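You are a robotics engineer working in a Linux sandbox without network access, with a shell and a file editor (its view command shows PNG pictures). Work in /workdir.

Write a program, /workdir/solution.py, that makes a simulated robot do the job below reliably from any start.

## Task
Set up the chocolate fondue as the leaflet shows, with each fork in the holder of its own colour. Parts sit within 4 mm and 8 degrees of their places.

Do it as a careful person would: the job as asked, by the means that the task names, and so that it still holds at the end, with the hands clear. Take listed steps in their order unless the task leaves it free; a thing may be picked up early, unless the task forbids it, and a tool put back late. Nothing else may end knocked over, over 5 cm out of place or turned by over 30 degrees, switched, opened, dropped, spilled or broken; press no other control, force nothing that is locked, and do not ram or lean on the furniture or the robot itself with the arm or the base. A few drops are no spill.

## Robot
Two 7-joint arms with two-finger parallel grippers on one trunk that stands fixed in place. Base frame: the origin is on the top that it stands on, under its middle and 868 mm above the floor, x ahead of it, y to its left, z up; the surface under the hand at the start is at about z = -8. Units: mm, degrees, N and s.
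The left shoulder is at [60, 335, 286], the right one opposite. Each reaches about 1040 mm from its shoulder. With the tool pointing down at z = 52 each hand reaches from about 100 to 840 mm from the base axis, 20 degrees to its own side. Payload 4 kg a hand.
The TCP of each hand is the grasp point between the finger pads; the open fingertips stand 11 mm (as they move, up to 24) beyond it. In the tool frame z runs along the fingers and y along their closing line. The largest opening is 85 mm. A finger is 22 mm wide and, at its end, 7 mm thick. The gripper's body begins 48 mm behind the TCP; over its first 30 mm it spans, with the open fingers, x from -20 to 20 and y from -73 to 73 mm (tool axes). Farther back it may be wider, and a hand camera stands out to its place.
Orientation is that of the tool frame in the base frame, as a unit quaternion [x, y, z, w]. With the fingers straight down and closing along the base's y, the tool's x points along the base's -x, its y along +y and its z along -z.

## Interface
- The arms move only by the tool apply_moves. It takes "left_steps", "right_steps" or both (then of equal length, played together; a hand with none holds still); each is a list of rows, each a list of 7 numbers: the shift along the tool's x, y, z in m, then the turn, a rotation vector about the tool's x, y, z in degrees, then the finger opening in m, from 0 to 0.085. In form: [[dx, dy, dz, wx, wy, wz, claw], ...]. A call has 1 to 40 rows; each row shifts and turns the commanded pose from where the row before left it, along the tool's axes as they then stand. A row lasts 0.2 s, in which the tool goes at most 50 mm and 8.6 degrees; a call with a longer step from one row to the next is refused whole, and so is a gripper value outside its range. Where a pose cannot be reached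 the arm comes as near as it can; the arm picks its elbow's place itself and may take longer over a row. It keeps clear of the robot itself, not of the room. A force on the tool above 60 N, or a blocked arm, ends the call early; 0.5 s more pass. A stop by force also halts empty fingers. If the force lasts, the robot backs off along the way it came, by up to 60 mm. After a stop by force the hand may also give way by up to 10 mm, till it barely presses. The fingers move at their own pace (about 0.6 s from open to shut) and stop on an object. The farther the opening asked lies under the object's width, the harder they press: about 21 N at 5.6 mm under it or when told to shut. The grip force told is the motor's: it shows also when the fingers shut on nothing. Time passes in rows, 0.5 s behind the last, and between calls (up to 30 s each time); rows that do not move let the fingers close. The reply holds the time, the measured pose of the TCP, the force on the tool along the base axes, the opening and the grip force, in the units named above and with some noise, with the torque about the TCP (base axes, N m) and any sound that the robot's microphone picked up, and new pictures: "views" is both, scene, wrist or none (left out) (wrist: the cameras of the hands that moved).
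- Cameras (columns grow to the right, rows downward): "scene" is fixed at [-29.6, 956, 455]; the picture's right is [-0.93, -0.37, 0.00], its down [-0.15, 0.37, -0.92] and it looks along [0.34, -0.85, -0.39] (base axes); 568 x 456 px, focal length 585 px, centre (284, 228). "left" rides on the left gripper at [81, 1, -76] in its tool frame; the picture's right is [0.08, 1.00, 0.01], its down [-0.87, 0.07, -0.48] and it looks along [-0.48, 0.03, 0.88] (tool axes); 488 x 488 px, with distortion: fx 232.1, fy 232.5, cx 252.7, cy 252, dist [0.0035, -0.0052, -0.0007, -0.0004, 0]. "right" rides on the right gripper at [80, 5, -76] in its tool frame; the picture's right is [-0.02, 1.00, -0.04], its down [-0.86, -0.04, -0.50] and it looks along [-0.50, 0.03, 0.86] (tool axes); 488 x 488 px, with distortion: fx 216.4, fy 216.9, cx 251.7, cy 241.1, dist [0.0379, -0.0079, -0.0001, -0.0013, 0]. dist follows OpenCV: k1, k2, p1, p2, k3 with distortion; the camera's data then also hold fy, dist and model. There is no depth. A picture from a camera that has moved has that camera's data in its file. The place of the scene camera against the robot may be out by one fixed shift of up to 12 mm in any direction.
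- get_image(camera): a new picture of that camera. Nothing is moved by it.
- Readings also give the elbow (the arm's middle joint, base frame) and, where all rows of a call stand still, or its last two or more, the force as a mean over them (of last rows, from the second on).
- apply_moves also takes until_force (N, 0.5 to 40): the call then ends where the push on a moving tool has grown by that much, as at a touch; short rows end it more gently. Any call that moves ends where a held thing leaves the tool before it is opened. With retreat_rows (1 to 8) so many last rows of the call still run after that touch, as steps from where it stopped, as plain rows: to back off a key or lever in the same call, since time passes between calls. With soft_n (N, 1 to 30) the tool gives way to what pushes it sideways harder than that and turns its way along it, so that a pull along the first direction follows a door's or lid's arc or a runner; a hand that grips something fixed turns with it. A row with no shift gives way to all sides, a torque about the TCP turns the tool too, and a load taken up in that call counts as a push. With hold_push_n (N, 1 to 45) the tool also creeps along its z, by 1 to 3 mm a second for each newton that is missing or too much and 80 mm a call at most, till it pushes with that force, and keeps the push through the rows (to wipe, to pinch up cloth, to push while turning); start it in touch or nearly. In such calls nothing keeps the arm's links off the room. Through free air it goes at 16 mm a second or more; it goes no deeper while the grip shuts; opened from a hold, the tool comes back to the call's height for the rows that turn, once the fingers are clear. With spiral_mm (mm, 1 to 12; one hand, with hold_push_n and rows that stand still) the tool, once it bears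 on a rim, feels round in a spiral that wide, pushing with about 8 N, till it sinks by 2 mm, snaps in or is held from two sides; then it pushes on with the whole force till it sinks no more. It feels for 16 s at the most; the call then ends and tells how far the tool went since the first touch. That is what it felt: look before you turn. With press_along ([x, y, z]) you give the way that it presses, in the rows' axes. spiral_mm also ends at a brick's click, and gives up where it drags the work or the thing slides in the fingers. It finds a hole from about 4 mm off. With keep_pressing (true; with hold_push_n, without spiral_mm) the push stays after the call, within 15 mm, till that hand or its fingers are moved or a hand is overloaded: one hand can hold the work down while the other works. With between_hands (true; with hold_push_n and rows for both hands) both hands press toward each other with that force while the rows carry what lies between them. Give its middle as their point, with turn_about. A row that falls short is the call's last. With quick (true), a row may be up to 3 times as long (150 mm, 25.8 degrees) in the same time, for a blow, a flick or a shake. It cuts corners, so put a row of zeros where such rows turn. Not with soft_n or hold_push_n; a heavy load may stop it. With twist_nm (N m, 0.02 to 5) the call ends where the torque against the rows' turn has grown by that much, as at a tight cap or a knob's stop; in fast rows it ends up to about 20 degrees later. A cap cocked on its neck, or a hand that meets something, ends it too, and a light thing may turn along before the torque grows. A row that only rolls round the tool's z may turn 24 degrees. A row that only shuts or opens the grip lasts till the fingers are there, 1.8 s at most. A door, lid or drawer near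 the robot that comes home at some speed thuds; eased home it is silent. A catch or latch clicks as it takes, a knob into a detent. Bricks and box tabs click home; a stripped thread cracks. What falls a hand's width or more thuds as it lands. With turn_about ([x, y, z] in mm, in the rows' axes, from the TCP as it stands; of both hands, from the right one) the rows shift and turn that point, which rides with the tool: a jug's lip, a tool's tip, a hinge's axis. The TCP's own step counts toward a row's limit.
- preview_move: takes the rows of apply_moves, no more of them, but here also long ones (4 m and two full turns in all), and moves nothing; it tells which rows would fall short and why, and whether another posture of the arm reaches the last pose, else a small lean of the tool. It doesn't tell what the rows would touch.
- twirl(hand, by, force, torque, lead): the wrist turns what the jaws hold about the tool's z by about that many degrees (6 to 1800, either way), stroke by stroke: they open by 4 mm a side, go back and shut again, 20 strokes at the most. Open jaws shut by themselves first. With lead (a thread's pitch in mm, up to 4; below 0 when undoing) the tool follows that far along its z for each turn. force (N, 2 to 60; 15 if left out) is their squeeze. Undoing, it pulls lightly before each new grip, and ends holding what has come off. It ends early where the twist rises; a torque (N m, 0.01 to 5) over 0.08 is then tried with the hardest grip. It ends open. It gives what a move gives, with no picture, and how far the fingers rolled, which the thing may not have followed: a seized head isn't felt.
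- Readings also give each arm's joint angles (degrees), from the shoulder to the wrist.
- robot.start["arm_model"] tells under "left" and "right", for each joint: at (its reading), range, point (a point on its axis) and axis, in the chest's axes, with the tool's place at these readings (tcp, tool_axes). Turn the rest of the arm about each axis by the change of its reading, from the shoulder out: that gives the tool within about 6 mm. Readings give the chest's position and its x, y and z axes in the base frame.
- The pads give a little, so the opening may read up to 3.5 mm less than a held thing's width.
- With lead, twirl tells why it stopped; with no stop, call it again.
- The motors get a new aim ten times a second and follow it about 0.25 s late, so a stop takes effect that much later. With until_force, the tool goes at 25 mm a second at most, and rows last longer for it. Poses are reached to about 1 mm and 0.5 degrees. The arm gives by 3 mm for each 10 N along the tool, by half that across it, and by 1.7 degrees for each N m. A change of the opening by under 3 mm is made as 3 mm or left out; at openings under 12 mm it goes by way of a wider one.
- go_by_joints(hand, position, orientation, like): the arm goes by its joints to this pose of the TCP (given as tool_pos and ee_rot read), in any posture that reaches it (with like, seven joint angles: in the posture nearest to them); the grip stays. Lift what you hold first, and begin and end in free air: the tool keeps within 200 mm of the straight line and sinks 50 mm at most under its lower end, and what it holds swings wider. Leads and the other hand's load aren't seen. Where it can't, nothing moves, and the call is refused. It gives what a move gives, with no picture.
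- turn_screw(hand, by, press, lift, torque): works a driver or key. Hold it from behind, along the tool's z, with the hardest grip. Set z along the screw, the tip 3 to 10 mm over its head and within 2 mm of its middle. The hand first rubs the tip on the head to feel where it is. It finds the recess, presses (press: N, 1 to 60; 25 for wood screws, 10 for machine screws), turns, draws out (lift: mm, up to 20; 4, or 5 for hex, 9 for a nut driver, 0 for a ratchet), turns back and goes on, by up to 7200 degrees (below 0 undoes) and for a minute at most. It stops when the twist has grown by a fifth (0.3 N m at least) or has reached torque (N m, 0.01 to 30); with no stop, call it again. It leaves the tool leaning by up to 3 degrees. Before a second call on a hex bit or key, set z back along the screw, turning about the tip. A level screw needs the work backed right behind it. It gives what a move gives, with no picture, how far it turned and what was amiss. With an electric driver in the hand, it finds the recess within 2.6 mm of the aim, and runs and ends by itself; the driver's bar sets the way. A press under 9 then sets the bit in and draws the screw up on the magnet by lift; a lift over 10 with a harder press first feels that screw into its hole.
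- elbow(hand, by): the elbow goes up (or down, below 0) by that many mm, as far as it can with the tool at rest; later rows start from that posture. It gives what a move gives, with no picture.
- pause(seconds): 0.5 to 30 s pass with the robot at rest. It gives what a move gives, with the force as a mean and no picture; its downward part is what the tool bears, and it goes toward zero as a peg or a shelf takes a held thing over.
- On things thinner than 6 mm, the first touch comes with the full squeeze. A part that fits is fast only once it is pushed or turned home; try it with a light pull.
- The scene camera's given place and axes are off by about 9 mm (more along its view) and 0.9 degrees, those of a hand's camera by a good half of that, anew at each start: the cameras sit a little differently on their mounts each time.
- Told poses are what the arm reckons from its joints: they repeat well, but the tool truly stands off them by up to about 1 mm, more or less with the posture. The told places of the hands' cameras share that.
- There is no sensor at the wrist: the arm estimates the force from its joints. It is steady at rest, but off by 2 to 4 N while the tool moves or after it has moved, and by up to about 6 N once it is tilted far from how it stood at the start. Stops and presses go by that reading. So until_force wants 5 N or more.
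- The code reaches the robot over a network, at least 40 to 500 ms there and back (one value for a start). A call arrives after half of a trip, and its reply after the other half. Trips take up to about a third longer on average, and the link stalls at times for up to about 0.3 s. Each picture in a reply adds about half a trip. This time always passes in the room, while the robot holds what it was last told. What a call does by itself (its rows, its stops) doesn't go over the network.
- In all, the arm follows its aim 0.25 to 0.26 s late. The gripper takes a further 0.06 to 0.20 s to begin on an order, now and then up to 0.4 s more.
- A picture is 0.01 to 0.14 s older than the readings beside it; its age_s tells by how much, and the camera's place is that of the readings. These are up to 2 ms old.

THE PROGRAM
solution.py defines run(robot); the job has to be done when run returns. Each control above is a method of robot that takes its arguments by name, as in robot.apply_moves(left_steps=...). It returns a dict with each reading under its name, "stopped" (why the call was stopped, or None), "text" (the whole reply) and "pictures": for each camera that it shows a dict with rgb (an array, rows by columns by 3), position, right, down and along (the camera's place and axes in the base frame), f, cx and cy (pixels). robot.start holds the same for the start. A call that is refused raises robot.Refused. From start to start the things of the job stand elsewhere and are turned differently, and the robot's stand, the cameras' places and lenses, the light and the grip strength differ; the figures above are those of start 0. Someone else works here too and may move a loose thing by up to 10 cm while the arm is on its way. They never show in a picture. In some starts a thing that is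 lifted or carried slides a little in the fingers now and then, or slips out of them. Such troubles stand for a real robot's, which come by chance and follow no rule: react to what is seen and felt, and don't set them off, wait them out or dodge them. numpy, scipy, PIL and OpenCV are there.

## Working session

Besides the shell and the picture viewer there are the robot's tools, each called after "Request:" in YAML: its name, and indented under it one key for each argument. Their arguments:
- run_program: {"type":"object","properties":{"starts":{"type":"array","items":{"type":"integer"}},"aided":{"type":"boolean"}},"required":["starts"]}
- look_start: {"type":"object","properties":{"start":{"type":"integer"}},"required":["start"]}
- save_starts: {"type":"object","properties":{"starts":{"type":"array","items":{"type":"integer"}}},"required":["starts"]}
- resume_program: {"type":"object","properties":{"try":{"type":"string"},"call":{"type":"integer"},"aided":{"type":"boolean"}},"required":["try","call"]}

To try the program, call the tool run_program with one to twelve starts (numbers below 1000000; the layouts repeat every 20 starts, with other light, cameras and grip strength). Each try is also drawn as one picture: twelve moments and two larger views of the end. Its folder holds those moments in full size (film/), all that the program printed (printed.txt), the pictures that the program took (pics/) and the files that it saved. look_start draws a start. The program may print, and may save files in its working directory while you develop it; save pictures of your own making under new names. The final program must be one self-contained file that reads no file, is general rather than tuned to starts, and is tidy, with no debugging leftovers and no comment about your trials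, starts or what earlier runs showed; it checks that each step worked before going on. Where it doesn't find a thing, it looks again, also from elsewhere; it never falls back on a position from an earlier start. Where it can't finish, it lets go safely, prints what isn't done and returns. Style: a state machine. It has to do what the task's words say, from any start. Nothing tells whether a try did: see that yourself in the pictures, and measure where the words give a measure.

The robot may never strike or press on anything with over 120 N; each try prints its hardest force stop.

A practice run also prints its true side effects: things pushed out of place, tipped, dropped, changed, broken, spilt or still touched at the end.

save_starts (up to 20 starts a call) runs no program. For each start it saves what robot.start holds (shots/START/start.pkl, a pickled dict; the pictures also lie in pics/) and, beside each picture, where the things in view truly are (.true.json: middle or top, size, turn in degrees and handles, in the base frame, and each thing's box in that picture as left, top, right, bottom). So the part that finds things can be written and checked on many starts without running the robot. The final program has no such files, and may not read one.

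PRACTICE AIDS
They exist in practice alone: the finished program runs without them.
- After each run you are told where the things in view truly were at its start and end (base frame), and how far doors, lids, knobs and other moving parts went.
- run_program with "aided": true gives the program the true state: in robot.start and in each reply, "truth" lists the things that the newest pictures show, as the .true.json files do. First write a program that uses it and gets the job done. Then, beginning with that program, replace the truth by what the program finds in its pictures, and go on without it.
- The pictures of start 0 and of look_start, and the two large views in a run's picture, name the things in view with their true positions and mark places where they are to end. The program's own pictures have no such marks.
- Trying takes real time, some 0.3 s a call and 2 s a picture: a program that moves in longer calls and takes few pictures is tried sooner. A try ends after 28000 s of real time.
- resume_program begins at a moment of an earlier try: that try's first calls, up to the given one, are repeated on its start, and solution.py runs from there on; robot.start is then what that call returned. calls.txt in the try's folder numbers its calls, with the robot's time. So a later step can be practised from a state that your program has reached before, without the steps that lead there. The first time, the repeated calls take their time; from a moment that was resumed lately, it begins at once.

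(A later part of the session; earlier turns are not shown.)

```bash
cd /workdir && ls && wc -l src/*.py && cat src/80_task.py
```

```text
base.pkl
body.py
build.sh
cal.pkl
col.pkl
consts.txt
core.py
data.py
dev.py
dims.py
drop.py
ed.py
exp1.py
exp2.py
exp3.py
exp4.py
fits.pkl
fx.pkl
id0.pkl
id1.pkl
known20.pkl
known22.pkl
known25.pkl
known27.pkl
known28.pkl
known30.pkl
lg.py
lib0.py
lv.sh
m2.py
m3.py
m4.py
m5.py
meas.py
mont.py
o1.txt
o2.txt
off.py
pics
rep.py
runs
shots
solution.py
src
src_v1
src_v2
start0
sv.py
t1.py
t10.py
t11.py
t12.py
t13.py
t14.py
t15.py
t16.py
t17.py
t18.py
t19.py
t2.py
t20.py
t21.py
t3.py
t4.py
t5.py
t6.py
t7.py
t8.py
t9.py
truth.pkl
tt.py
v
vis0.py
w13.pkl
   14 src/10_head.py
  142 src/20_geom.py
   86 src/30_view.py
  149 src/35_kit.py
  219 src/40_fit.py
   95 src/42_tumbled.py
  111 src/45_calib.py
  151 src/50_arm.py
  168 src/60_plan.py
   89 src/70_scene.py
  522 src/80_task.py
 1746 total
# ---------------------------------------------------------------- the job

@dataclass
class Step:
    """One part to be put in its place."""
    name: str
    kind: Kind
    spot: np.ndarray        # where its origin ends, in the base's axes at the nominal size
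    entry: float            # how far above that it first meets its seat
    placed: Item = None
    tries: int = 0          # how often it has been let go in its place
    failed: list = field(default_factory=list)      # tool poses at which picking it up went wrong


def leaflet_steps(base):
    steps = [("burner cup", CUP, 0 * UP, 5), ("fuel tub", TUB, 3 * UP, 23), ("flame ring", FLAME, 25 * UP, 12)]
    steps += [(f"leg {k + 1}", LEG, spot, 15) for k, spot in enumerate(SOCKET_SPOTS[[2, 0, 1]])]
    steps += [("pot ring", RING, 86.5 * UP, 13), ("pot", POT, 80 * UP, 14)]
    steps += [(f"{c} fork", FORKS[c], base.holders[c], 39) for c in sorted(COLOURS, key=lambda c: base.holders[c][0])]
    return [Step(name, kind.scaled(base.size), spot * base.size, entry * base.size) for name, kind, spot, entry in steps]


class Fondue:
    """The state machine.  Each state does one thing, checks it, and returns the next state."""
    MOST_SETBACKS, MOST_TRIES, MOST_AUDITS = 25, 5, 4
    ZONES = {"left": 330.0, "middle": 0.0, "right": -300.0}     # along the board, from the base

    def __init__(self, robot):
        self.link = Link(robot)
        self.arms = {name: Arm(self.link, name) for name in ("left", "right")}
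        self.arm = None         # the arm at work; the other one is parked
        self.slab = None        # rough pose of the granite
        self.bases = {}         # the base as each hand's camera has measured it
        self.steps, self.loose, self.glass = [], [], []
        self.step = self.plan = self.target = None
        self.direct = True      # whether the plan ends in the part's place, or only at a rest on the board
        self.grasped = self.in_hand = None      # the carried part in tool axes: as taken, and as last seen
        self.second_go = False  # whether the carried part has already met with trouble
        self.setbacks = self.audits = 0

    def run(self):
        state = self.find_base
        while state:
            try:
                state = state()
            except Trouble as trouble:
                print(f"{self.step.name if self.step else 'looking round'}: {trouble}")
                self.setbacks += 1
                if state == self.finish:
                    break
                state = self.recover
            if state and self.setbacks >= self.MOST_SETBACKS:
                state = self.finish
        left_over = [step.name for step in self.steps if not step.placed] if self.steps else ["everything"]
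        print("Not done: " + ", ".join(left_over) if left_over else "The fondue is set up.")

    # -- getting about

    @property
    def base(self):
        return self.bases.get(self.arm.name) or self.bases["left"]

    def parts(self):
        return self.loose + [step.placed for step in self.steps if step.placed]

    def things(self):
        base = self.base
        fittings = Item(BOARD_FITTINGS.scaled(base.size), base.pose.moved(-SLAB_THICKNESS * base.size * UP))
        return [Item(BASE.scaled(base.size), base.pose), fittings, *self.glass, *self.parts()]

    def terrain(self, without=None):
        return Terrain(self.base.ground(), [thing for thing in self.things() if thing is not without])

    def way(self, terrain, start, goal, load=None):
        """A route that stays above every loose part which someone could have pushed into it."""
        line = np.linspace(start[:2], goal[:2], 20)
        tops = [item.top for item in self.loose if norm(line - item.pose.p[:2]).min() < 220]
        body = np.concatenate([*hand_points(85)] + ([load.surface(5)] if load else []))
        return route(self.arm, terrain, start, goal, body, max(tops, default=0) + 12)

    def fly(self, goal):
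        arm = self.arm
        if self.bases:
            arm.travel(self.way(self.terrain(), arm.stance, arm.stance_at(goal)), still=2)
        else:
            arm.travel([arm.stance_at(goal)], still=2)

    def look_from(self, goal):
        self.fly(goal)
        return self.arm.look()

    def park(self):
        side = self.arm.side
        self.arm.unwind(Pose(np.array([150, 800, 420.0]), frame(-100)) if side > 0
                        else Pose(np.array([330, -620, 370.0]), frame(-170)))

    def stand_by(self):
        """Brings the working arm into an easy posture high over its side of the board."""
        side = self.arm.side
        tool = Pose(np.array([340, 130 + 230 * side, 370.0]), frame(-165 if side > 0 else -140))
        if self.arm.tool.p[2] < 360:
            self.fly(tool)
        self.arm.unwind(tool)

    def take_over(self, arm):
        if arm is not self.arm:
            self.stand_by()
            self.park()
            self.arm = arm
            self.stand_by()
        elif abs(arm.reading("joint angles")[2]) > 60:
            self.stand_by()

    # -- looking

    def confirm(self, item, views, spread=(2, 2, 0.5, 1, 1, 2)):
        """An item's pose as the views show it; False if it is not about where it was, None if they do not tell."""
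        kind, others = item.kind, [thing for thing in self.things() if thing is not item]
        found = fit(kind, item.pose, views, spread, others=others)
        if kind.tips_over and item.pose.lean < 10:
            rim = Pose(item.pose(HOLDER_HEIGHT * UP))
            starts = [rim.nudged(np.r_[0, 0, 0, lean]) @ rim.inverse() @ item.pose for lean in (0 * UP, *polar(3.5, around(6)))]
            found = max([found] + [fit(kind, start, views, (1.5, 1.5, 0.3, 3, 3, 0), (5, 3, 2, 1.2), others, pivot=rim)
                                   for start in starts], key=lambda other: other.support)
        if found.count < 30:
            return None
        return found.pose if found.support > 0.72 or convincing(kind, found, views) else False

    def missing(self):
        """The kinds of the parts that are still needed and whose place is not known."""
        kinds = [step.kind for step in self.steps if not step.placed]
        for item in self.loose:
            kinds.pop([kind.name for kind in kinds].index(item.kind.name))
        return kinds

    def scan(self, zone, again):
        """Looks at one zone of the board from several sides and brings the list of loose parts up to date."""
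        middle = self.base.pose.p[1] + self.ZONES[zone]
        if zone != "middle":
            self.take_over(self.arms[zone])
        self.arm.opening = 85
        height, yaw = (280 if zone == "left" else 330) + 25 * again, -90 - 25 * again
        spots = [(380, -120), (250, -120), (250, 10), (380, 10), (380, 140), (250, 140)]
        views = [self.look_from(camera_at([x + 25 * again, middle + y, height], yaw, -10)) for x, y in spots]
        centre = np.array([320, middle, self.base.board_level])
        for item in [i for i in self.loose if abs(i.pose.p[1] - middle) < 200]:
            if self.confirm(item, views) is False:
                self.loose.remove(item)
        for kind in self.missing():
            found = self.find_standing(kind, views, centre, 200)
            if found:
                self.loose.append(Item(kind, found.pose))
        if zone == "left":
            self.glass = [find_glass(views, self.base)]
        return views, centre

    def find_standing(self, kind, views, centre, half):
        """The fit of a part of this kind that stands round `centre` or on the base and is not yet known, or None."""
        base = self.base
        levels = base.board_level + np.array([0, BLOCK_HEIGHT if kind.name == RING.name else -BOARD_THICKNESS]) * base.size
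        spots = [spot for z in levels for spot in candidates(kind, views, [*centre[:2], z], (half, half), 5)]
        spots += candidates(kind, views, base.pose.p, (90, 135), 3)
        spots += [candidates(kind, views, base.pose(step.spot), (15, 15), 1)[0]
                  for step in self.steps if step.kind.name == kind.name and (step.tries or step is self.step)]
        known = [thing for thing in self.things() if thing.kind.name == kind.name]
        for score, point in sorted(spots, key=lambda spot: -spot[0]):
            if score > kind.least[0] and all(norm(item.pose.p - point) > 12 for item in known):
                found = settle(kind, point, views, self.things())
                if convincing(kind, found, views) and all(norm((i.pose.p - found.pose.p)[:2]) > 10 for i in known):
                    return found
        return None

    def find_fallen(self, kind, views, centre, half):
        """Fits of a part of this kind in any posture round `centre`, the likeliest first."""
        base = self.base
        ground = base.ground()
        for arm in self.arms.values():
            ground[norm(Terrain.points()[..., :2] - arm.shoulder[:2]) < 85] = 300
        space = np.concatenate([grid(Pose(np.array([*centre[:2], base.board_level + z])), half, half, 4).reshape(-1, 3)
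                                for z in range(-8, 130, 6)])
        holders = Item(Kind("holders", BASE.tubes[:4]).scaled(base.size), base.pose)
        return fit_fallen(kind, views, space[space[:, 2] > ground[Terrain.cells(space)]], [holders, *self.parts()], ground)

    def look_round(self, point, floor):
        """Close views of a point from four sides, with the hand above the floor."""
        terrain, hand = self.terrain(), np.concatenate(hand_points(70))
        stations = [looking_at(point, 190, yaw + 7 * self.setbacks, -10) for yaw in around(7)]
        stations = [tool.moved(max(0, terrain.lift_needed(tool(hand)), floor - tool(hand)[:, 2].min()) * UP)
                    for tool in stations]
        self.take_over(max(self.arms.values(),
                           key=lambda arm: min(sorted(map(arm.ease, stations))[-4], 12) + (arm is self.arm)))
        arm = self.arm
        arm.opening = 85
        stations = [tool for tool in sorted(stations, key=arm.ease)[-4:] if arm.ease(tool) > 2]
        return [self.look_from(tool) for tool in sorted(stations, key=lambda tool: arm.stance_at(tool)[3])]

    def inspect(self, item):
        """Looks closely at a loose item that is in doubt.  Corrects its pose, or strikes it off."""
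        views = self.look_round(item.middle, item.top + 15)
        self.loose.remove(item)
        if len(views) >= 3:
            found = self.find_standing(item.kind, views, item.middle, 130)
            if not found or found.support < 0.75:
                bar = found.support + 0.1 if found else 0.66
                fits = self.find_fallen(item.kind, views, item.middle, 110)
                found = next((other for other in fits[:1] if other.support > bar), found)
            if found:
                self.loose.append(Item(item.kind, found.pose, inspected=True))

    def in_place(self, step, pose):
        off = self.base.pose.inverse() @ pose
        turned = abs(wrap(off.yaw, step.kind.period)) if step.kind.period > 90 else 0
        half_way = step.kind.height / 2 * UP
        middle_off = norm(off(half_way) - step.spot - half_way) if step.tries < self.MOST_TRIES else 0
        return max(norm(off.p - step.spot), middle_off) < 3.4 + 0.1 * step.tries and max(off.lean, turned) < 6.5

    def measure(self, step, views):
        """Measures a part that has been placed.  If it is off its place or not seen there, it counts as loose again."""
        item = step.placed
        pose = self.confirm(item, views, (2, 2, 2, 2, 2, 3))
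        item.pose = pose or item.pose
        if not (pose and self.in_place(step, pose)):
            step.placed = None
            self.loose.append(item)
        return bool(pose)

    def holding(self):
        return 0.3 * self.step.kind.grip.width < self.arm.gap < self.step.kind.grip.width + 3.5

    def check_hold(self, view):
        """Makes sure that the part is still in the fingers, and measures how it sits there now."""
        if not self.holding():
            raise Trouble("it slipped out of the fingers")
        kind, tool = self.step.kind, view.tool
        fits = (fit(kind, (tool @ self.grasped).moved(-drop * UP), [view], kind.grip.play, pivot=tool)
                for drop in range(0, 37, 3))
        found = next(fits)
        if found.support < 0.78:
            slid = max(fits, key=lambda other: other.support)
            if slid.support > found.support + 0.15:
                found, self.grasped = slid, tool.inverse() @ slid.pose
        if found.support >= kind.least[1]:
            self.in_hand = tool.inverse() @ found.pose

    # -- states

    def find_base(self):
        for self.arm in (self.arms["right"], self.arms["left"]):
            self.arm.travel([np.r_[self.arm.tool.p[:2], 360, self.arm.stance[3:]]])
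            self.park()
        self.stand_by()
        for x, y in ((290, 60), (330, -60), (350, 200), (420, 60)):
            self.slab = find_granite(self.look_from(camera_at([x, y, 380], -110, -15)), 22.0)
            if self.slab:
                return self.measure_base
        raise Trouble("the granite base is not in sight")

    def measure_base(self):
        """Calibrates the working arm's camera on the granite, and measures the base with it."""
        arm = self.arm
        first = (-95 if arm.side > 0 else 5) - 5 * (self.setbacks % 3)
        orbit = [(330, 0, -10), (200, 0, 25), (215, -45, -22), (150, -90, 0), (240, -135, -15), (200, -180, 25)]
        stations = [looking_at(self.slab.p, distance, first + yaw, tilt) for distance, yaw, tilt in orbit]
        stations += [camera_at(self.slab.p + (x, y * arm.side, 270), yaw, -5)
                     for x, y, yaw in ((60, 170, -150 + 30 * arm.side), (0, -110, -125 - 15 * arm.side))]
        views = [self.look_from(station) for station in stations]
        views = views[3:] + views[:3]
        result = calibrate(views, self.slab)
        if result is None:
            raise Trouble("the views of the granite do not agree")
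        arm.mounting, own, level = result
        slab = Pose(np.array([*self.slab.p[:2], level]), self.slab.R)
        arm.white = white_balance(views, slab)
        for view, extra in zip(views, own):
            view.adjust(arm.mounting + extra, arm.white)
        base = self.bases[arm.name] = Base(views, slab)
        self.slab, self.steps = base.pose, self.steps or leaflet_steps(base)
        return self.survey

    def survey(self):
        self.scan(self.arm.name, 0)
        if len(self.bases) < 2:
            self.take_over(self.arms["right"])
            return self.measure_base
        return self.choose

    def search(self):
        """Looks for the parts whose place is not known, first where the hand is."""
        offset = self.arm.tool.p[1] - self.base.pose.p[1]
        for again, zone in product((0, 1), sorted(self.ZONES, key=lambda zone: abs(self.ZONES[zone] - offset))):
            views, centre = self.scan(zone, again)
            for kind in self.missing():
                for found in self.find_fallen(kind, views, centre, 210)[:1]:
                    if found.support > 0.62 - 0.2 * again:
                        self.loose.append(Item(kind, found.pose))
                        self.inspect(self.loose[-1])
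            if not self.missing():
                break
        if all(item.kind.name != self.step.kind.name for item in self.loose):
            print(f"{self.step.name}: not found")
            return self.finish
        return self.choose

    def choose(self):
        """Takes the next step of the leaflet, and plans which arm does it and how."""
        self.step = step = next((step for step in self.steps if not step.placed), None)
        if step is None:
            return self.audit
        items = [item for item in self.loose if item.kind.name == step.kind.name]
        for item in items:
            if self.in_place(step, item.pose):
                step.placed = item
                self.loose.remove(item)
                return self.choose
        if not items:
            return self.search
        items = [item for item in items if self.in_seat(item)] or items
        for self.direct, rest in ((True, None), (False, 0), (False, 90)):
            plans = [plan for item in items for plan in self.plans_for(item, rest)]
            best = min(plans, key=lambda plan: plan.cost + 4 * (plan.arm is not self.arm), default=None)
            for self.plan in sorted(plans, key=lambda plan: (plan.arm is not best.arm, plan.cost)):
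                self.take_over(self.plan.arm)
                if self.arm.can_follow(self.rehearsal()):
                    return self.approach
        self.inspect(items[0])
        raise Trouble("neither hand can get at it")

    def in_seat(self, item):
        return norm(item.pose.p - self.base.pose(self.step.spot)) < 7 and item.pose.lean < 10

    def plans_for(self, item, rest):
        """Plans that take the item to its place, or else to a rest on the board at that lean."""
        step, terrain = self.step, self.terrain(without=item)
        if rest is not None and (item.pose.lean < 45 or rest == 0 and step.kind.height > step.kind.grip.width):
            return []
        body = Item(step.kind, Pose(np.zeros(3))).surface(5)

        def targets(arm, held):
            base = self.bases[arm.name]
            if rest is None:
                return [base.pose @ Pose(step.spot, spin(yaw)) for yaw in np.arange(0, 360, step.kind.period or 15)]
            return [pose for pose in resting_places(base, step.kind, held, rest)
                    if norm(pose.p - item.pose.p) > 30 and terrain.clearance(pose(body) + 18 * UP) >= 15]

        return [plan for arm in self.arms.values() for plan in plan_grasps(arm, item, terrain, targets, step.failed)]

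    def hover(self):
        """The stance over the planned grasp from which the part is looked at."""
        pick = self.plan.item.pose @ self.plan.held
        return self.arm.stance_at(pick.moved(self.terrain().lift_needed(pick(np.concatenate(hand_points(70)))) * UP))

    def rehearsal(self):
        """The stances of the whole planned step."""
        arm, plan, terrain = self.arm, self.plan, self.terrain(without=self.plan.item)
        pick, place = (arm.stance_at(pose @ plan.held) for pose in (plan.item.pose, plan.place))
        return (self.way(terrain, arm.stance, self.hover()) + [pick]
                + self.way(terrain, pick, place, Item(self.step.kind, plan.held.inverse())))

    def approach(self):
        """Goes over the part, and checks that it and its neighbours are still where they were."""
        arm, item = self.arm, self.plan.item
        arm.opening = 70
        hover = self.hover()
        arm.travel(self.way(self.terrain(), arm.stance, hover)[:-1], still=2)
        views = [arm.look()]
        moved = [other for other in self.loose if norm(other.pose.p - item.pose.p) < 220
                 and not other.inspected and self.confirm(other, views) is False]
        if not moved:
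            if arm.tool.p[2] > hover[2] + 10 and arm.feel_to(pose_of(hover), 10) > 3:
                self.step.failed.append(pose_of(hover))
                raise Trouble("something is in the way")
            views.append(arm.look())
            if item.inspected:
                return self.grasp
            if self.confirm(item, views[1:]):
                item.pose = self.confirm(item, views) or item.pose
                return self.grasp
            arm.feel_to(views[0].tool, 10)
        for other in moved or [item]:
            print(f"The {other.kind.name} may have moved.")
            self.inspect(other)
        return self.search if self.missing() else self.choose

    def grasp(self):
        arm, item = self.arm, self.plan.item
        pick = item.pose @ self.plan.held
        self.step.failed.append(pick)
        arm.set_fingers(self.plan.opening)
        if arm.feel_to(pick, 5) > 3:
            raise Trouble("the fingers met something on the way down")
        self.loose.remove(item)
        arm.set_fingers(0)
        if not self.holding():
            raise Trouble(f"the fingers shut to {arm.gap:.1f} mm")
        self.step.failed.pop()
        miss = arm.tool.inverse() @ pick
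        self.in_hand = self.grasped = Pose(miss.p * (1, 0, 1), turn(rotvec(miss.R) * (0, 1, 0))) @ self.plan.held.inverse()
        self.check_hold(arm.look())
        return self.lift

    def lift(self):
        """Raises the part.  If it lay partly under something, it is then drawn out lengthwise."""
        arm, item = self.arm, self.plan.item
        self.second_go, self.target = False, self.plan.place
        if self.direct and self.in_seat(item) and item.kind.period < 90:
            return self.centre
        stopped = arm.move(arm.tool.moved(50 * UP), 8)
        self.check_hold(arm.look())
        if stopped:
            raise Trouble(stopped)
        if item.pose.lean > 45:
            terrain, body = self.terrain(), item.surface(5) + 50 * UP
            back = unit((arm.tool.p - item.middle) * (1, 1, 0))
            way_out = next((d for d in range(0, 130, 10) if terrain.clearance(body + d * back) >= 3), 0)
            arm.feel_to(arm.tool.moved(way_out * back), 8)
        return self.carry if self.direct else self.rest

    def set_down(self, pose):
        """Puts the carried part down by touch."""
        arm = self.arm
        home = pose @ self.in_hand.inverse()
        arm.travel(self.way(self.terrain(), arm.stance, arm.stance_at(home.moved(55 * UP)), Item(self.step.kind, self.in_hand)))
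        arm.feel_to(home.moved(-4 * UP), 3)
        self.loose.append(Item(self.step.kind, pose))
        self.let_go(self.loose[-1])

    def let_go(self, item):
        arm = self.arm
        arm.set_fingers(item.kind.grip.width + RELEASE_PLAY)
        self.in_hand = None
        arm.feel_to(arm.tool.moved((item.top - arm.tool.p[2] + 90) * UP), 10)

    def rest(self):
        """Sets the part down on the board, to take it anew."""
        self.setbacks += 1
        self.set_down(self.plan.item.pose if self.direct else self.plan.place)
        self.inspect(self.loose[-1])
        return self.choose

    def carry(self):
        """Takes the part over its place, and looks once more at the base."""
        arm, base = self.arm, self.base
        goal = self.plan.place.moved((self.step.entry + 25) * UP) @ self.in_hand.inverse()
        arm.travel(self.way(self.terrain(), arm.stance, arm.stance_at(goal), Item(self.step.kind, self.in_hand)), still=2)
        view = arm.look()
        self.check_hold(view)
        self.target = (base.seen_in(view) or base.pose) @ base.pose.inverse() @ self.plan.place
        return self.seat

    def seat(self):
        """Lowers the part into its place by touch.  Where it lands on the rim, it tries again a little aside."""
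        arm, step = self.arm, self.step
        for aside in (0 * UP, 0 * UP, *polar(1.6, around(5)), *polar(3.2, around(7))):
            final = self.target.moved(aside) @ self.in_hand.inverse()
            arm.feel_to(final.moved((step.entry + 5) * UP), 10)
            arm.feel_to(final.moved(-5 * UP), 2)
            self.check_hold(arm.look())
            part = arm.tool @ self.in_hand
            if part.p[2] - self.target.p[2] < max(2.8, step.entry / 2) and part.lean < 4:
                return self.centre if step.kind.tips_over else self.release
            arm.feel_to(arm.tool.moved(5 * UP), 5)
        raise Trouble("it did not go all the way in")

    def centre(self):
        """Shifts the part within its seat.  A fork is laid along its holder's wall, where it stays nearly upright."""
        arm = self.arm
        part = arm.tool @ self.in_hand
        goal = Pose(np.r_[self.target.p[:2], part.p[2] + 1], spin(part.yaw))
        if self.step.kind.tips_over:
            side = arm.tool.R[:, 1] * (-1) ** self.step.tries
            goal = goal.nudged(np.r_[2.0 * side, 1.2 * np.cross(UP, side)])
        arm.move(goal @ self.in_hand.inverse(), 3, until_force=2 * TOUCH)
        return self.release

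    def release(self):
        step = self.step
        step.placed, step.tries = Item(step.kind, self.plan.place), step.tries + 1
        self.let_go(step.placed)
        return self.verify

    def verify(self):
        self.arm.set_fingers(70)
        if not self.measure(self.step, [self.base.anchor(self.arm.look())]):
            self.inspect(self.loose[-1])
        return self.choose

    def audit(self):
        """Measures the pot and the forks once more, now that the hands have been round them."""
        self.audits += 1
        if self.audits > self.MOST_AUDITS:
            return self.finish
        views = [self.base.anchor(view) for view in self.look_round(self.base.pose(120 * UP), self.base.pose.p[2] + 200)]
        for step in self.steps[-5:]:
            if not self.measure(step, views):
                self.inspect(self.loose[-1])
        return self.finish if all(step.placed for step in self.steps) else self.choose

    def recover(self):
        """After trouble: goes on with the part if it is still held, else backs off and looks round."""
        if len(self.bases) < 2:
            return self.measure_base if self.bases else self.find_base
        arm = self.arm
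        if self.in_hand and self.holding():
            arm.move(arm.tool.moved(25 * UP), 8)
            self.second_go = not self.second_go
            return self.carry if self.direct and self.second_go else self.rest
        self.in_hand = None
        arm.set_fingers(max(arm.opening, arm.gap + 8))
        arm.feel_to(arm.tool.moved(60 * UP), 10)
        return self.search if self.step else self.choose

    def finish(self):
        """Sets down what is still held, and takes the hand away."""
        if self.in_hand and self.holding():
            self.set_down(self.plan.item.pose)
        self.stand_by()
        self.park()
        return None


def run(robot):
    Fondue(robot).run()
```

```bash
cd /workdir && cat src/10_head.py src/20_geom.py src/30_view.py src/35_kit.py
```

```text
"""Sets up the chocolate fondue as its leaflet shows.

Order: burner cup, fuel tub, flame ring, three legs, pot ring, pot, four forks.
All positions come from the hand cameras, which are first calibrated on the
speckles of the granite base.  A state machine then takes each part through
find, grasp, carry, seat, release and verify.  Units: mm, degrees, N.
"""
from dataclasses import dataclass, field, replace
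from itertools import product

import cv2
import numpy as np
from scipy.optimize import least_squares
from scipy.spatial.transform import Rotation
# ---------------------------------------------------------------- geometry

UP = np.array([0.0, 0.0, 1.0])
DOWN = np.diag([-1.0, 1.0, -1.0])


def turn(vector):
    """Rotation matrix of a rotation vector in degrees."""
    return cv2.Rodrigues(np.radians(np.asarray(vector, float)))[0]


def spin(yaw):
    return turn([0, 0, yaw])


def pointing(axis):
    """Axes whose z is the given direction and whose y is level."""
    x, y, z = axis
    return spin(np.degrees(np.arctan2(y, x))) @ turn([0, np.degrees(np.arctan2(np.hypot(x, y), z)), 0])


def rotvec(R):
    return Rotation.from_matrix(R).as_rotvec(degrees=True)


def frame(yaw, tilt=0.0, roll=0.0):
    """Tool axes: fingers down, turned by yaw; a negative tilt raises the camera."""
    return spin(yaw) @ turn([0, -tilt, 0]) @ turn([roll, 0, 0]) @ DOWN


def angles(R, near=0.0):
    """Inverse of frame(), with the yaw unwrapped toward `near`."""
    M = R @ DOWN
    yaw = np.degrees(np.arctan2(M[1, 0], M[0, 0]))
    return np.array([near + wrap(yaw - near), np.degrees(np.arcsin(M[2, 0])),
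                     np.degrees(np.arctan2(M[2, 1], M[2, 2]))])


def wrap(angle, period=360.0):
    return (angle + period / 2) % period - period / 2


def norm(v):
    return np.linalg.norm(v, axis=-1)


def unit(v):
    return v / np.maximum(norm(v), 1e-9)[..., None]


def polar(radius, angle, z=0.0):
    a = np.radians(angle)
    return np.stack(np.broadcast_arrays(radius * np.cos(a), radius * np.sin(a), z), -1)


def around(count):
    return np.arange(count) * 360.0 / count


@dataclass
class Pose:
    p: np.ndarray
    R: np.ndarray = field(default_factory=lambda: np.eye(3))

    def __call__(self, points):
        return np.asarray(points, float) @ self.R.T + self.p

    def __matmul__(self, other):
        return Pose(self(other.p), self.R @ other.R)

    def inverse(self):
        return Pose(-self.R.T @ self.p, self.R.T)

    def moved(self, shift):
        return Pose(self.p + shift, self.R)

    def nudged(self, x):
        """Shifted by x[:3] and turned about its origin by x[3:], in outer axes."""
        return Pose(self.p + x[:3], turn(x[3:]) @ self.R)

    @property
    def axis(self):
        return self.R[:, 2]

    @property
    def lean(self):
        return np.degrees(np.arccos(np.clip(self.R[2, 2], -1, 1)))

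    @property
    def yaw(self):
        return np.degrees(np.arctan2(self.R[1, 0] - self.R[0, 1], self.R[0, 0] + self.R[1, 1]))


def grid(pose, half_x, half_y, step):
    """Points on the xy plane of a pose, laid out as a picture."""
    x, y = np.meshgrid(np.arange(-half_x, half_x + 1e-6, step), np.arange(-half_y, half_y + 1e-6, step))
    return pose(np.stack([x, y, 0 * x], -1))


# ---------------------------------------------------------------- the hand

CAMERA_IN_TOOL = np.array([80.0, 0.0, -76.0])
PAD_HALF_WIDTH = 11.0


def tip_reach(gap):
    """How far the fingertips stand beyond the TCP at this opening."""
    return 11 + 57 * (np.sqrt(1 - ((gap / 2 - 6) / 57) ** 2) - 0.768)


def prism(half_width, corners, step=6.0):
    """Points on a plate with these corners in the yz plane, reaching `half_width` to either side in x."""
    corners = np.array(corners, float)
    rim = np.concatenate([np.linspace(a, b, int(norm(b - a) / step) + 1, endpoint=False)
                          for a, b in zip(corners, np.roll(corners, -1, 0))])
    return np.array([[x, y, z] for x in np.linspace(-half_width, half_width, int(2 * half_width / step) + 2)
                     for y, z in rim])


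def box(low, high, step=9.0):
    """Points on the surface of a box."""
    axes = [np.linspace(a, b, int((b - a) / step) + 2) for a, b in zip(low, high)]
    points = np.stack(np.meshgrid(*axes), -1).reshape(-1, 3)
    return points[((points == low) | (points == high)).any(1)]


def finger_bodies(gap):
    """The two pads, then the links behind them, each as points in tool axes."""
    g, t = gap / 2, tip_reach(gap)
    crank = np.radians(33) - np.arcsin((g - 6) / 57)
    y, z = 31 + 32 * np.cos(crank), -83 + 32 * np.sin(crank)
    one_side = [prism(PAD_HALF_WIDTH, [(g, t), (g + 7.5, t), (g + 14, t - 32), (g, t - 38)]),
                prism(13.5, [(g + 2, t - 38), (g + 14, t - 32), (g + 31, t - 46), (g + 31, t - 57), (g + 2, t - 52)]),
                prism(13.5, [(g + 31, t - 48), (y + 7, z + 2), (y, z - 7), (g + 20, t - 55)]),
                prism(19.5, [(g + 2, t - 42), (g + 12, t - 42), (20, -78), (8, -72)])]
    return [body * (1, side, 1) for body in one_side for side in (1, -1)]


PALM = [box((-20, -38, -78), (20, 38, -52)),
        np.concatenate([polar(r, around(28), z) for z in range(-140, -77, 10) for r in (38, 29)])]
BEHIND_PALM = [box((-60, -20, -120), (-38, 20, -85)), box((66, -16, -125), (100, 20, -70)),
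               box((-46, -46, -330), (46, 46, -138), 20), box((46, -46, -170), (82, 46, -138), 15)]
# ---------------------------------------------------------------- pictures

class View:
    """A picture of a hand camera, with its lens and its place."""

    def __init__(self, picture, tool, gap):
        self.rgb = np.asarray(picture["rgb"], np.float32)
        self.tool, self.gap = tool, gap
        axes = np.array([picture["right"], picture["down"], picture["along"]]).T
        self.told = Pose(np.array(picture["position"], float), Rotation.from_matrix(axes).as_matrix())
        self.focal = np.array([picture["f"], picture.get("fy", picture["f"])])
        self.centre = np.array([picture["cx"], picture["cy"]]) - 0.5
        self.dist = np.array(picture.get("dist", np.zeros(5)), float)
        self.size = np.array(self.rgb.shape[1::-1])
        self.adjust(np.zeros(6), np.ones(3))

    def mount(self, correction):
        self.pose = self.told @ Pose(correction[:3], turn(correction[3:]))

    def adjust(self, correction, white):
        """Applies the camera's calibration: its true mounting and its white balance."""
        self.mount(correction)
        self.colour = self.rgb * np.float32(white)
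        self.grey = self.colour.mean(2)
        self.clear = 1 - self.cover([self.tool(body) for body in finger_bodies(self.gap) + PALM], 4)

    def cover(self, bodies, margin):
        """Mask of the pixels behind some convex bodies, each given by its points."""
        mask = np.zeros(self.rgb.shape[:2], np.uint8)
        for points in bodies:
            local = (points - self.pose.p) @ self.pose.R
            points = points[local[:, 2] > 0.35 * norm(local[:, :2])]
            if len(points) > 2:
                cv2.fillConvexPoly(mask, cv2.convexHull(np.round(self.project(points)).astype(np.int32)), 1)
        return cv2.dilate(mask, np.ones((2 * margin + 1,) * 2, np.uint8)).astype(np.float32)

    def clear_of(self, points):
        """Mask of the pixels that show neither the hand nor a dense cloud of points."""
        mask = np.pad(self.clear, 1)
        columns, rows = np.clip(np.round(self.project(points)) + 1, 0, self.size + 1).astype(int).T
        mask[rows, columns] = 0
        return cv2.erode(mask[1:-1, 1:-1], np.ones((4, 4), np.uint8))

    def distort(self, x, y):
        k1, k2, p1, p2, k3 = self.dist
        r2 = np.minimum(x * x + y * y, 3.0)
        gain = 1 + r2 * (k1 + r2 * (k2 + r2 * k3))
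        return np.stack([x * gain + 2 * p1 * x * y + p2 * (r2 + 2 * x * x),
                         y * gain + p1 * (r2 + 2 * y * y) + 2 * p2 * x * y], -1)

    def project(self, points):
        local = (points - self.pose.p) @ self.pose.R
        depth = np.maximum(local[..., 2], 0.1 * norm(local) + 1e-6)
        return self.distort(local[..., 0] / depth, local[..., 1] / depth) * self.focal + self.centre

    def rays(self, pixels):
        """Lines of sight through pixels, in camera axes."""
        seen = (pixels - self.centre) / self.focal
        ideal = seen.copy()
        for _ in range(6):
            ideal += seen - self.distort(ideal[..., 0], ideal[..., 1])
        return np.concatenate([ideal, np.ones(ideal.shape[:-1] + (1,))], -1)

    def on_level(self, rays, z):
        d = rays @ self.pose.R.T
        return self.pose.p + d * ((z - self.pose.p[2]) / d[..., 2])[..., None]

    def sample(self, image, points):
        return lookup(image, self.project(points))


def lookup(image, pixels):
    """Values of an image at an array of pixel positions; zero outside it."""
    flat = np.float32(pixels).reshape(-1, 2)
    padded = np.zeros((len(flat) // 1024 + 1, 1024, 2), np.float32)
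    padded.reshape(-1, 2)[:len(flat)] = flat
    values = cv2.remap(image, padded, None, cv2.INTER_LINEAR)
    return values.reshape((-1,) + image.shape[2:])[:len(flat)].reshape(pixels.shape[:-1] + image.shape[2:])


def blur(image, sigma):
    return cv2.GaussianBlur(image, (0, 0), sigma)


def ramp(value, low, high):
    return np.clip((value - low) / (high - low), 0, 1)
# ---------------------------------------------------------------- the kit, at its nominal size

@dataclass
class Tube:
    """An upright rod or ring within a part."""
    z0: float
    z1: float
    radius: float
    hole: float = 0.0
    x: float = 0.0
    y: float = 0.0
    top_radius: float = None
    marked: tuple = ()      # radii of the circles on its top that show against the part itself
    drawn: bool = True      # False if it only stands in for a shape's bulk

    def __post_init__(self):
        if self.top_radius is None:
            self.top_radius = self.radius

    def scaled(self, k):
        return Tube(*(k * v for v in (self.z0, self.z1, self.radius, self.hole, self.x, self.y, self.top_radius)),
                    tuple(k * r for r in self.marked), self.drawn)


@dataclass
class Grip:
    """How a part is held: across its middle, or by its wall at `offset` from the middle."""
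    width: float
    tips: tuple             # heights for the lowest fingertip corner, the best one first
    offset: float = 0.0
    lying: tuple = ()       # heights on its axis at which it is taken when it lies, the best one first
    play: tuple = (1.5, 0.3, 1.5, 0.4, 2, 0.4)      # how much it may settle in the fingers, along and about the tool's axes

    def scaled(self, k):
        return replace(self, width=k * self.width, tips=tuple(k * z for z in self.tips), offset=k * self.offset,
                       lying=tuple(k * z for z in self.lying))


@dataclass
class Kind:
    """What a part looks like.  Its origin is the middle of its underside."""
    name: str
    tubes: list
    probes: list = ()       # (paint, height, inner radius, outer radius, weight): what to look for
    may_lean: float = 3.0   # how far from upright it is commonly found
    tips_over: bool = False     # whether it stands only by leaning on its holder
    period: float = 0.0     # the turn after which it looks the same; 0 if it is round
    key: tuple = None       # (paint, points, share): at least that share of the points shows the paint; -1: none does
    coat: tuple = None      # (paint, range of heights, radius): where that paint shows from any side
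    grip: Grip = None
    least: tuple = (0, 0)   # the least score of the probes and the least share of edges that count as seeing it

    def scaled(self, k):
        return replace(self, tubes=[t.scaled(k) for t in self.tubes],
                       grip=self.grip and self.grip.scaled(k),
                       coat=self.coat and (self.coat[0], np.multiply(self.coat[1], k), self.coat[2] * k),
                       key=self.key and (self.key[0], self.key[1] * k, self.key[2]),
                       probes=[(paint, z * k, r0 * k, r1 * k, w) for paint, z, r0, r1, w in self.probes])

    @property
    def height(self):
        return max(t.z1 for t in self.tubes)

    @property
    def radius(self):
        return max(np.hypot(t.x, t.y) + max(t.radius, t.top_radius) for t in self.tubes)


COLOURS = ("red", "green", "blue", "yellow")
SLAB_HALF = np.array([130.0, 82.0])
SLAB_THICKNESS = 18.2
OWN_ERROR = np.array([0.35, 0.35, 0.35, 0.06, 0.06, 0.06])
HOLDER_SPOTS = np.array([[x * 110.2, y * 39.4, 0] for x in (-1, 1) for y in (-1, 1)])
HOLDER_HEIGHT = 38.8
SOCKET_SPOTS = polar(61.05, np.array([90, 210, 330]))
SOCKET_HEIGHT = 14.65
ROD_PLAY, WALL_PLAY = (0.2, 0.2, 1, 0.15, 0.15, 0.1), (2, 1, 2, 2, 3, 2)

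BASE = Kind("granite base",
            [Tube(0, HOLDER_HEIGHT, 11.27, 4.3, x, y, marked=(4.3,)) for x, y, _ in HOLDER_SPOTS]
            + [Tube(0, SOCKET_HEIGHT, 10.3, 5, x, y) for x, y, _ in SOCKET_SPOTS] + [Tube(0, 4.95, 30.4, 26.6)])
CUP = Kind("burner cup", [Tube(0, 25, 25.4, 22.2, marked=(25.4, 22.2)), Tube(0, 2.5, 22.5)],
           [("rim", 25, 21, 26.5, 1), ("grey", 25, 0, 24, 0.4), ("grey", 25, 29, 34, -0.3), ("iron", 25, 22, 25, -0.5)],
           coat=("grey", (2, 23), 20), grip=Grip(50.8, (8, 13.5), lying=(17, 12)), least=(0.78, 0.56))
TUB = Kind("fuel tub", [Tube(0, 33.7, 20.5, marked=(18.25,))], [("blue", 33.7, 0, 17, 1), ("blue", 33.7, 23, 28, -1)],
           may_lean=25, key=("blue", polar(15, around(16), 33.7), 0.55), coat=("grey", (3, 30), 12),
           grip=Grip(41, (23.5,), lying=(20, 28, 14)), least=(0.42, 0.35))
FLAME = Kind("flame ring", [Tube(0, 17.8, 27.9, 10.5, marked=(10.5,))],
             [("copper", 17.8, 12, 27, 0.9), ("copper", 17.8, 0, 8, -0.3), ("copper", 17.8, 32, 38, -0.7),
              ("rim", 17.8, 9, 12, 0.4)],
             period=45, key=("copper", polar(19.5, around(8), 17.8), -1), coat=("copper", (3, 15), 19),
             grip=Grip(55.8, (4,), lying=(13, 9)), least=(0.6, 0.55))
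LEG = Kind("leg", [Tube(0, 11, 4.2), Tube(11, 13.5, 4.6, top_radius=7.4), Tube(13.5, 86.5, 7.4), Tube(86.5, 94, 3.8),
                   Tube(94, 98.6, 3.8, top_radius=1.5)],
           [("iron", z, *band) for z in (20, 40, 60, 80) for band in ((0, 5, 0.25), (11, 15, -0.25))],
           coat=("iron", (15, 85), 0), grip=Grip(14.8, (54, 64), lying=(60, 72, 48, 36, 24), play=ROD_PLAY), least=(0.36, 0.65))
RING = Kind("pot ring", [Tube(0, 7.6, 55, 45.5)] + [Tube(0, 7.6, 11.2, 5, x, y) for x, y, _ in SOCKET_SPOTS],
            [("iron", 6, 46, 54, 1), ("iron", 6, 28, 39, -0.7), ("iron", 6, 60, 68, -0.4)],
            period=120, key=("iron", np.concatenate([spot + polar(8, around(8), 6) for spot in SOCKET_SPOTS]), 0.4),
            coat=("iron", (2, 6), 50), grip=Grip(11.2, (-6,), 49.6, play=WALL_PLAY), least=(0.4, 0.6))
POT = Kind("pot", [Tube(0, 8, 43), Tube(8, 17.3, 46.5, top_radius=52.8), Tube(17.3, 66.6, 52.8, marked=(49.5, 52.8)),
                   *[Tube(48, 66, 9, x=x, drawn=False) for x in range(60, 104, 7)]],
           [("rim", 67, 49, 54, 1), ("red", 67, 0, 44, -0.4), ("red", 45, 50, 60, 0.6)], may_lean=12,
           period=360, key=("red", np.array([[x, y, 56] for x in range(66, 108, 6) for y in (-7, 0, 7)]), 0.4),
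           coat=("red", (15, 60), 53), grip=Grip(6.6, (42,), 49.6, play=WALL_PLAY), least=(0.45, 0.45))
FORKS = {colour: Kind(f"{colour} fork",
                      [Tube(0, 44, 2.6, drawn=False), Tube(44, 90, 1.8), Tube(90, 96, 3.7, top_radius=5.8),
                       Tube(96, 133.5, 5.8, top_radius=5.9, marked=(5.9,)), Tube(133.5, 146.3, 5.9, top_radius=6.3),
                       Tube(146.3, 153.5, 6.3, top_radius=4.7)],
                      [(colour, z, 0, 4, 1 / 3) for z in (138, 143, 148)] + [(colour, 143, 10, 14, -1)], may_lean=6, tips_over=True,
                      key=(colour, np.outer((138, 143, 148), UP), 0.5), coat=(colour, (136, 151), 0),
                      grip=Grip(12.6, (112, 122), lying=(112, 124, 102, 142), play=ROD_PLAY), least=(0.55, 0.35))
         for colour in COLOURS}

GLASSES = [Kind("glass", [Tube(0, z + 7, 30, top_radius=40)], [("rim", z, r - 2.5, r + 1.5, 1)])
           for z in (66, 72, 78) for r in (32, 35)]
BLOCK_HEIGHT = 11.7
BOARD_FITTINGS = Kind("stands and blocks of the board, from under the base's middle",
                      [Tube(0, 12, 12, x=-171.5, y=y) for y in (4.5, 59.5, 113.5)]
                      + [Tube(0, 39, 12, x=x, y=-31) for x in (203, 262, 321, 380)]
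                      + [Tube(0, BLOCK_HEIGHT, 7, x=x - 295, y=y + 65) for r in (40, 50, 60) for x, y, _ in polar(r, around(4))])
BOARD_MIDDLE, BOARD_HALF, BOARD_THICKNESS = np.array([0, 19.5]), np.array([435, 133]), 12.0


@dataclass(eq=False)
class Item:
    """A thing in the room."""
    kind: Kind
    pose: Pose
    inspected: bool = False

    @property
    def middle(self):
        return self.pose(self.kind.height / 2 * UP)

    @property
    def top(self):
        return self.surface(5)[:, 2].max()

    def surface(self, step=1.4):
        points = []
        for t in self.kind.tubes:
            widest = max(t.radius, t.top_radius)
            a = around(int(6.3 * widest / step) + 4)
            for share in np.linspace(0, 1, int((t.z1 - t.z0) / step) + 2):
                outer, z = t.radius + share * (t.top_radius - t.radius), t.z0 + share * (t.z1 - t.z0)
                radii = np.append(np.arange(t.hole, outer, step), outer) if share in (0, 1) else [outer]
                points += [polar(r, a, z) + (t.x, t.y, 0) for r in radii]
        return self.pose(np.concatenate(points))
```

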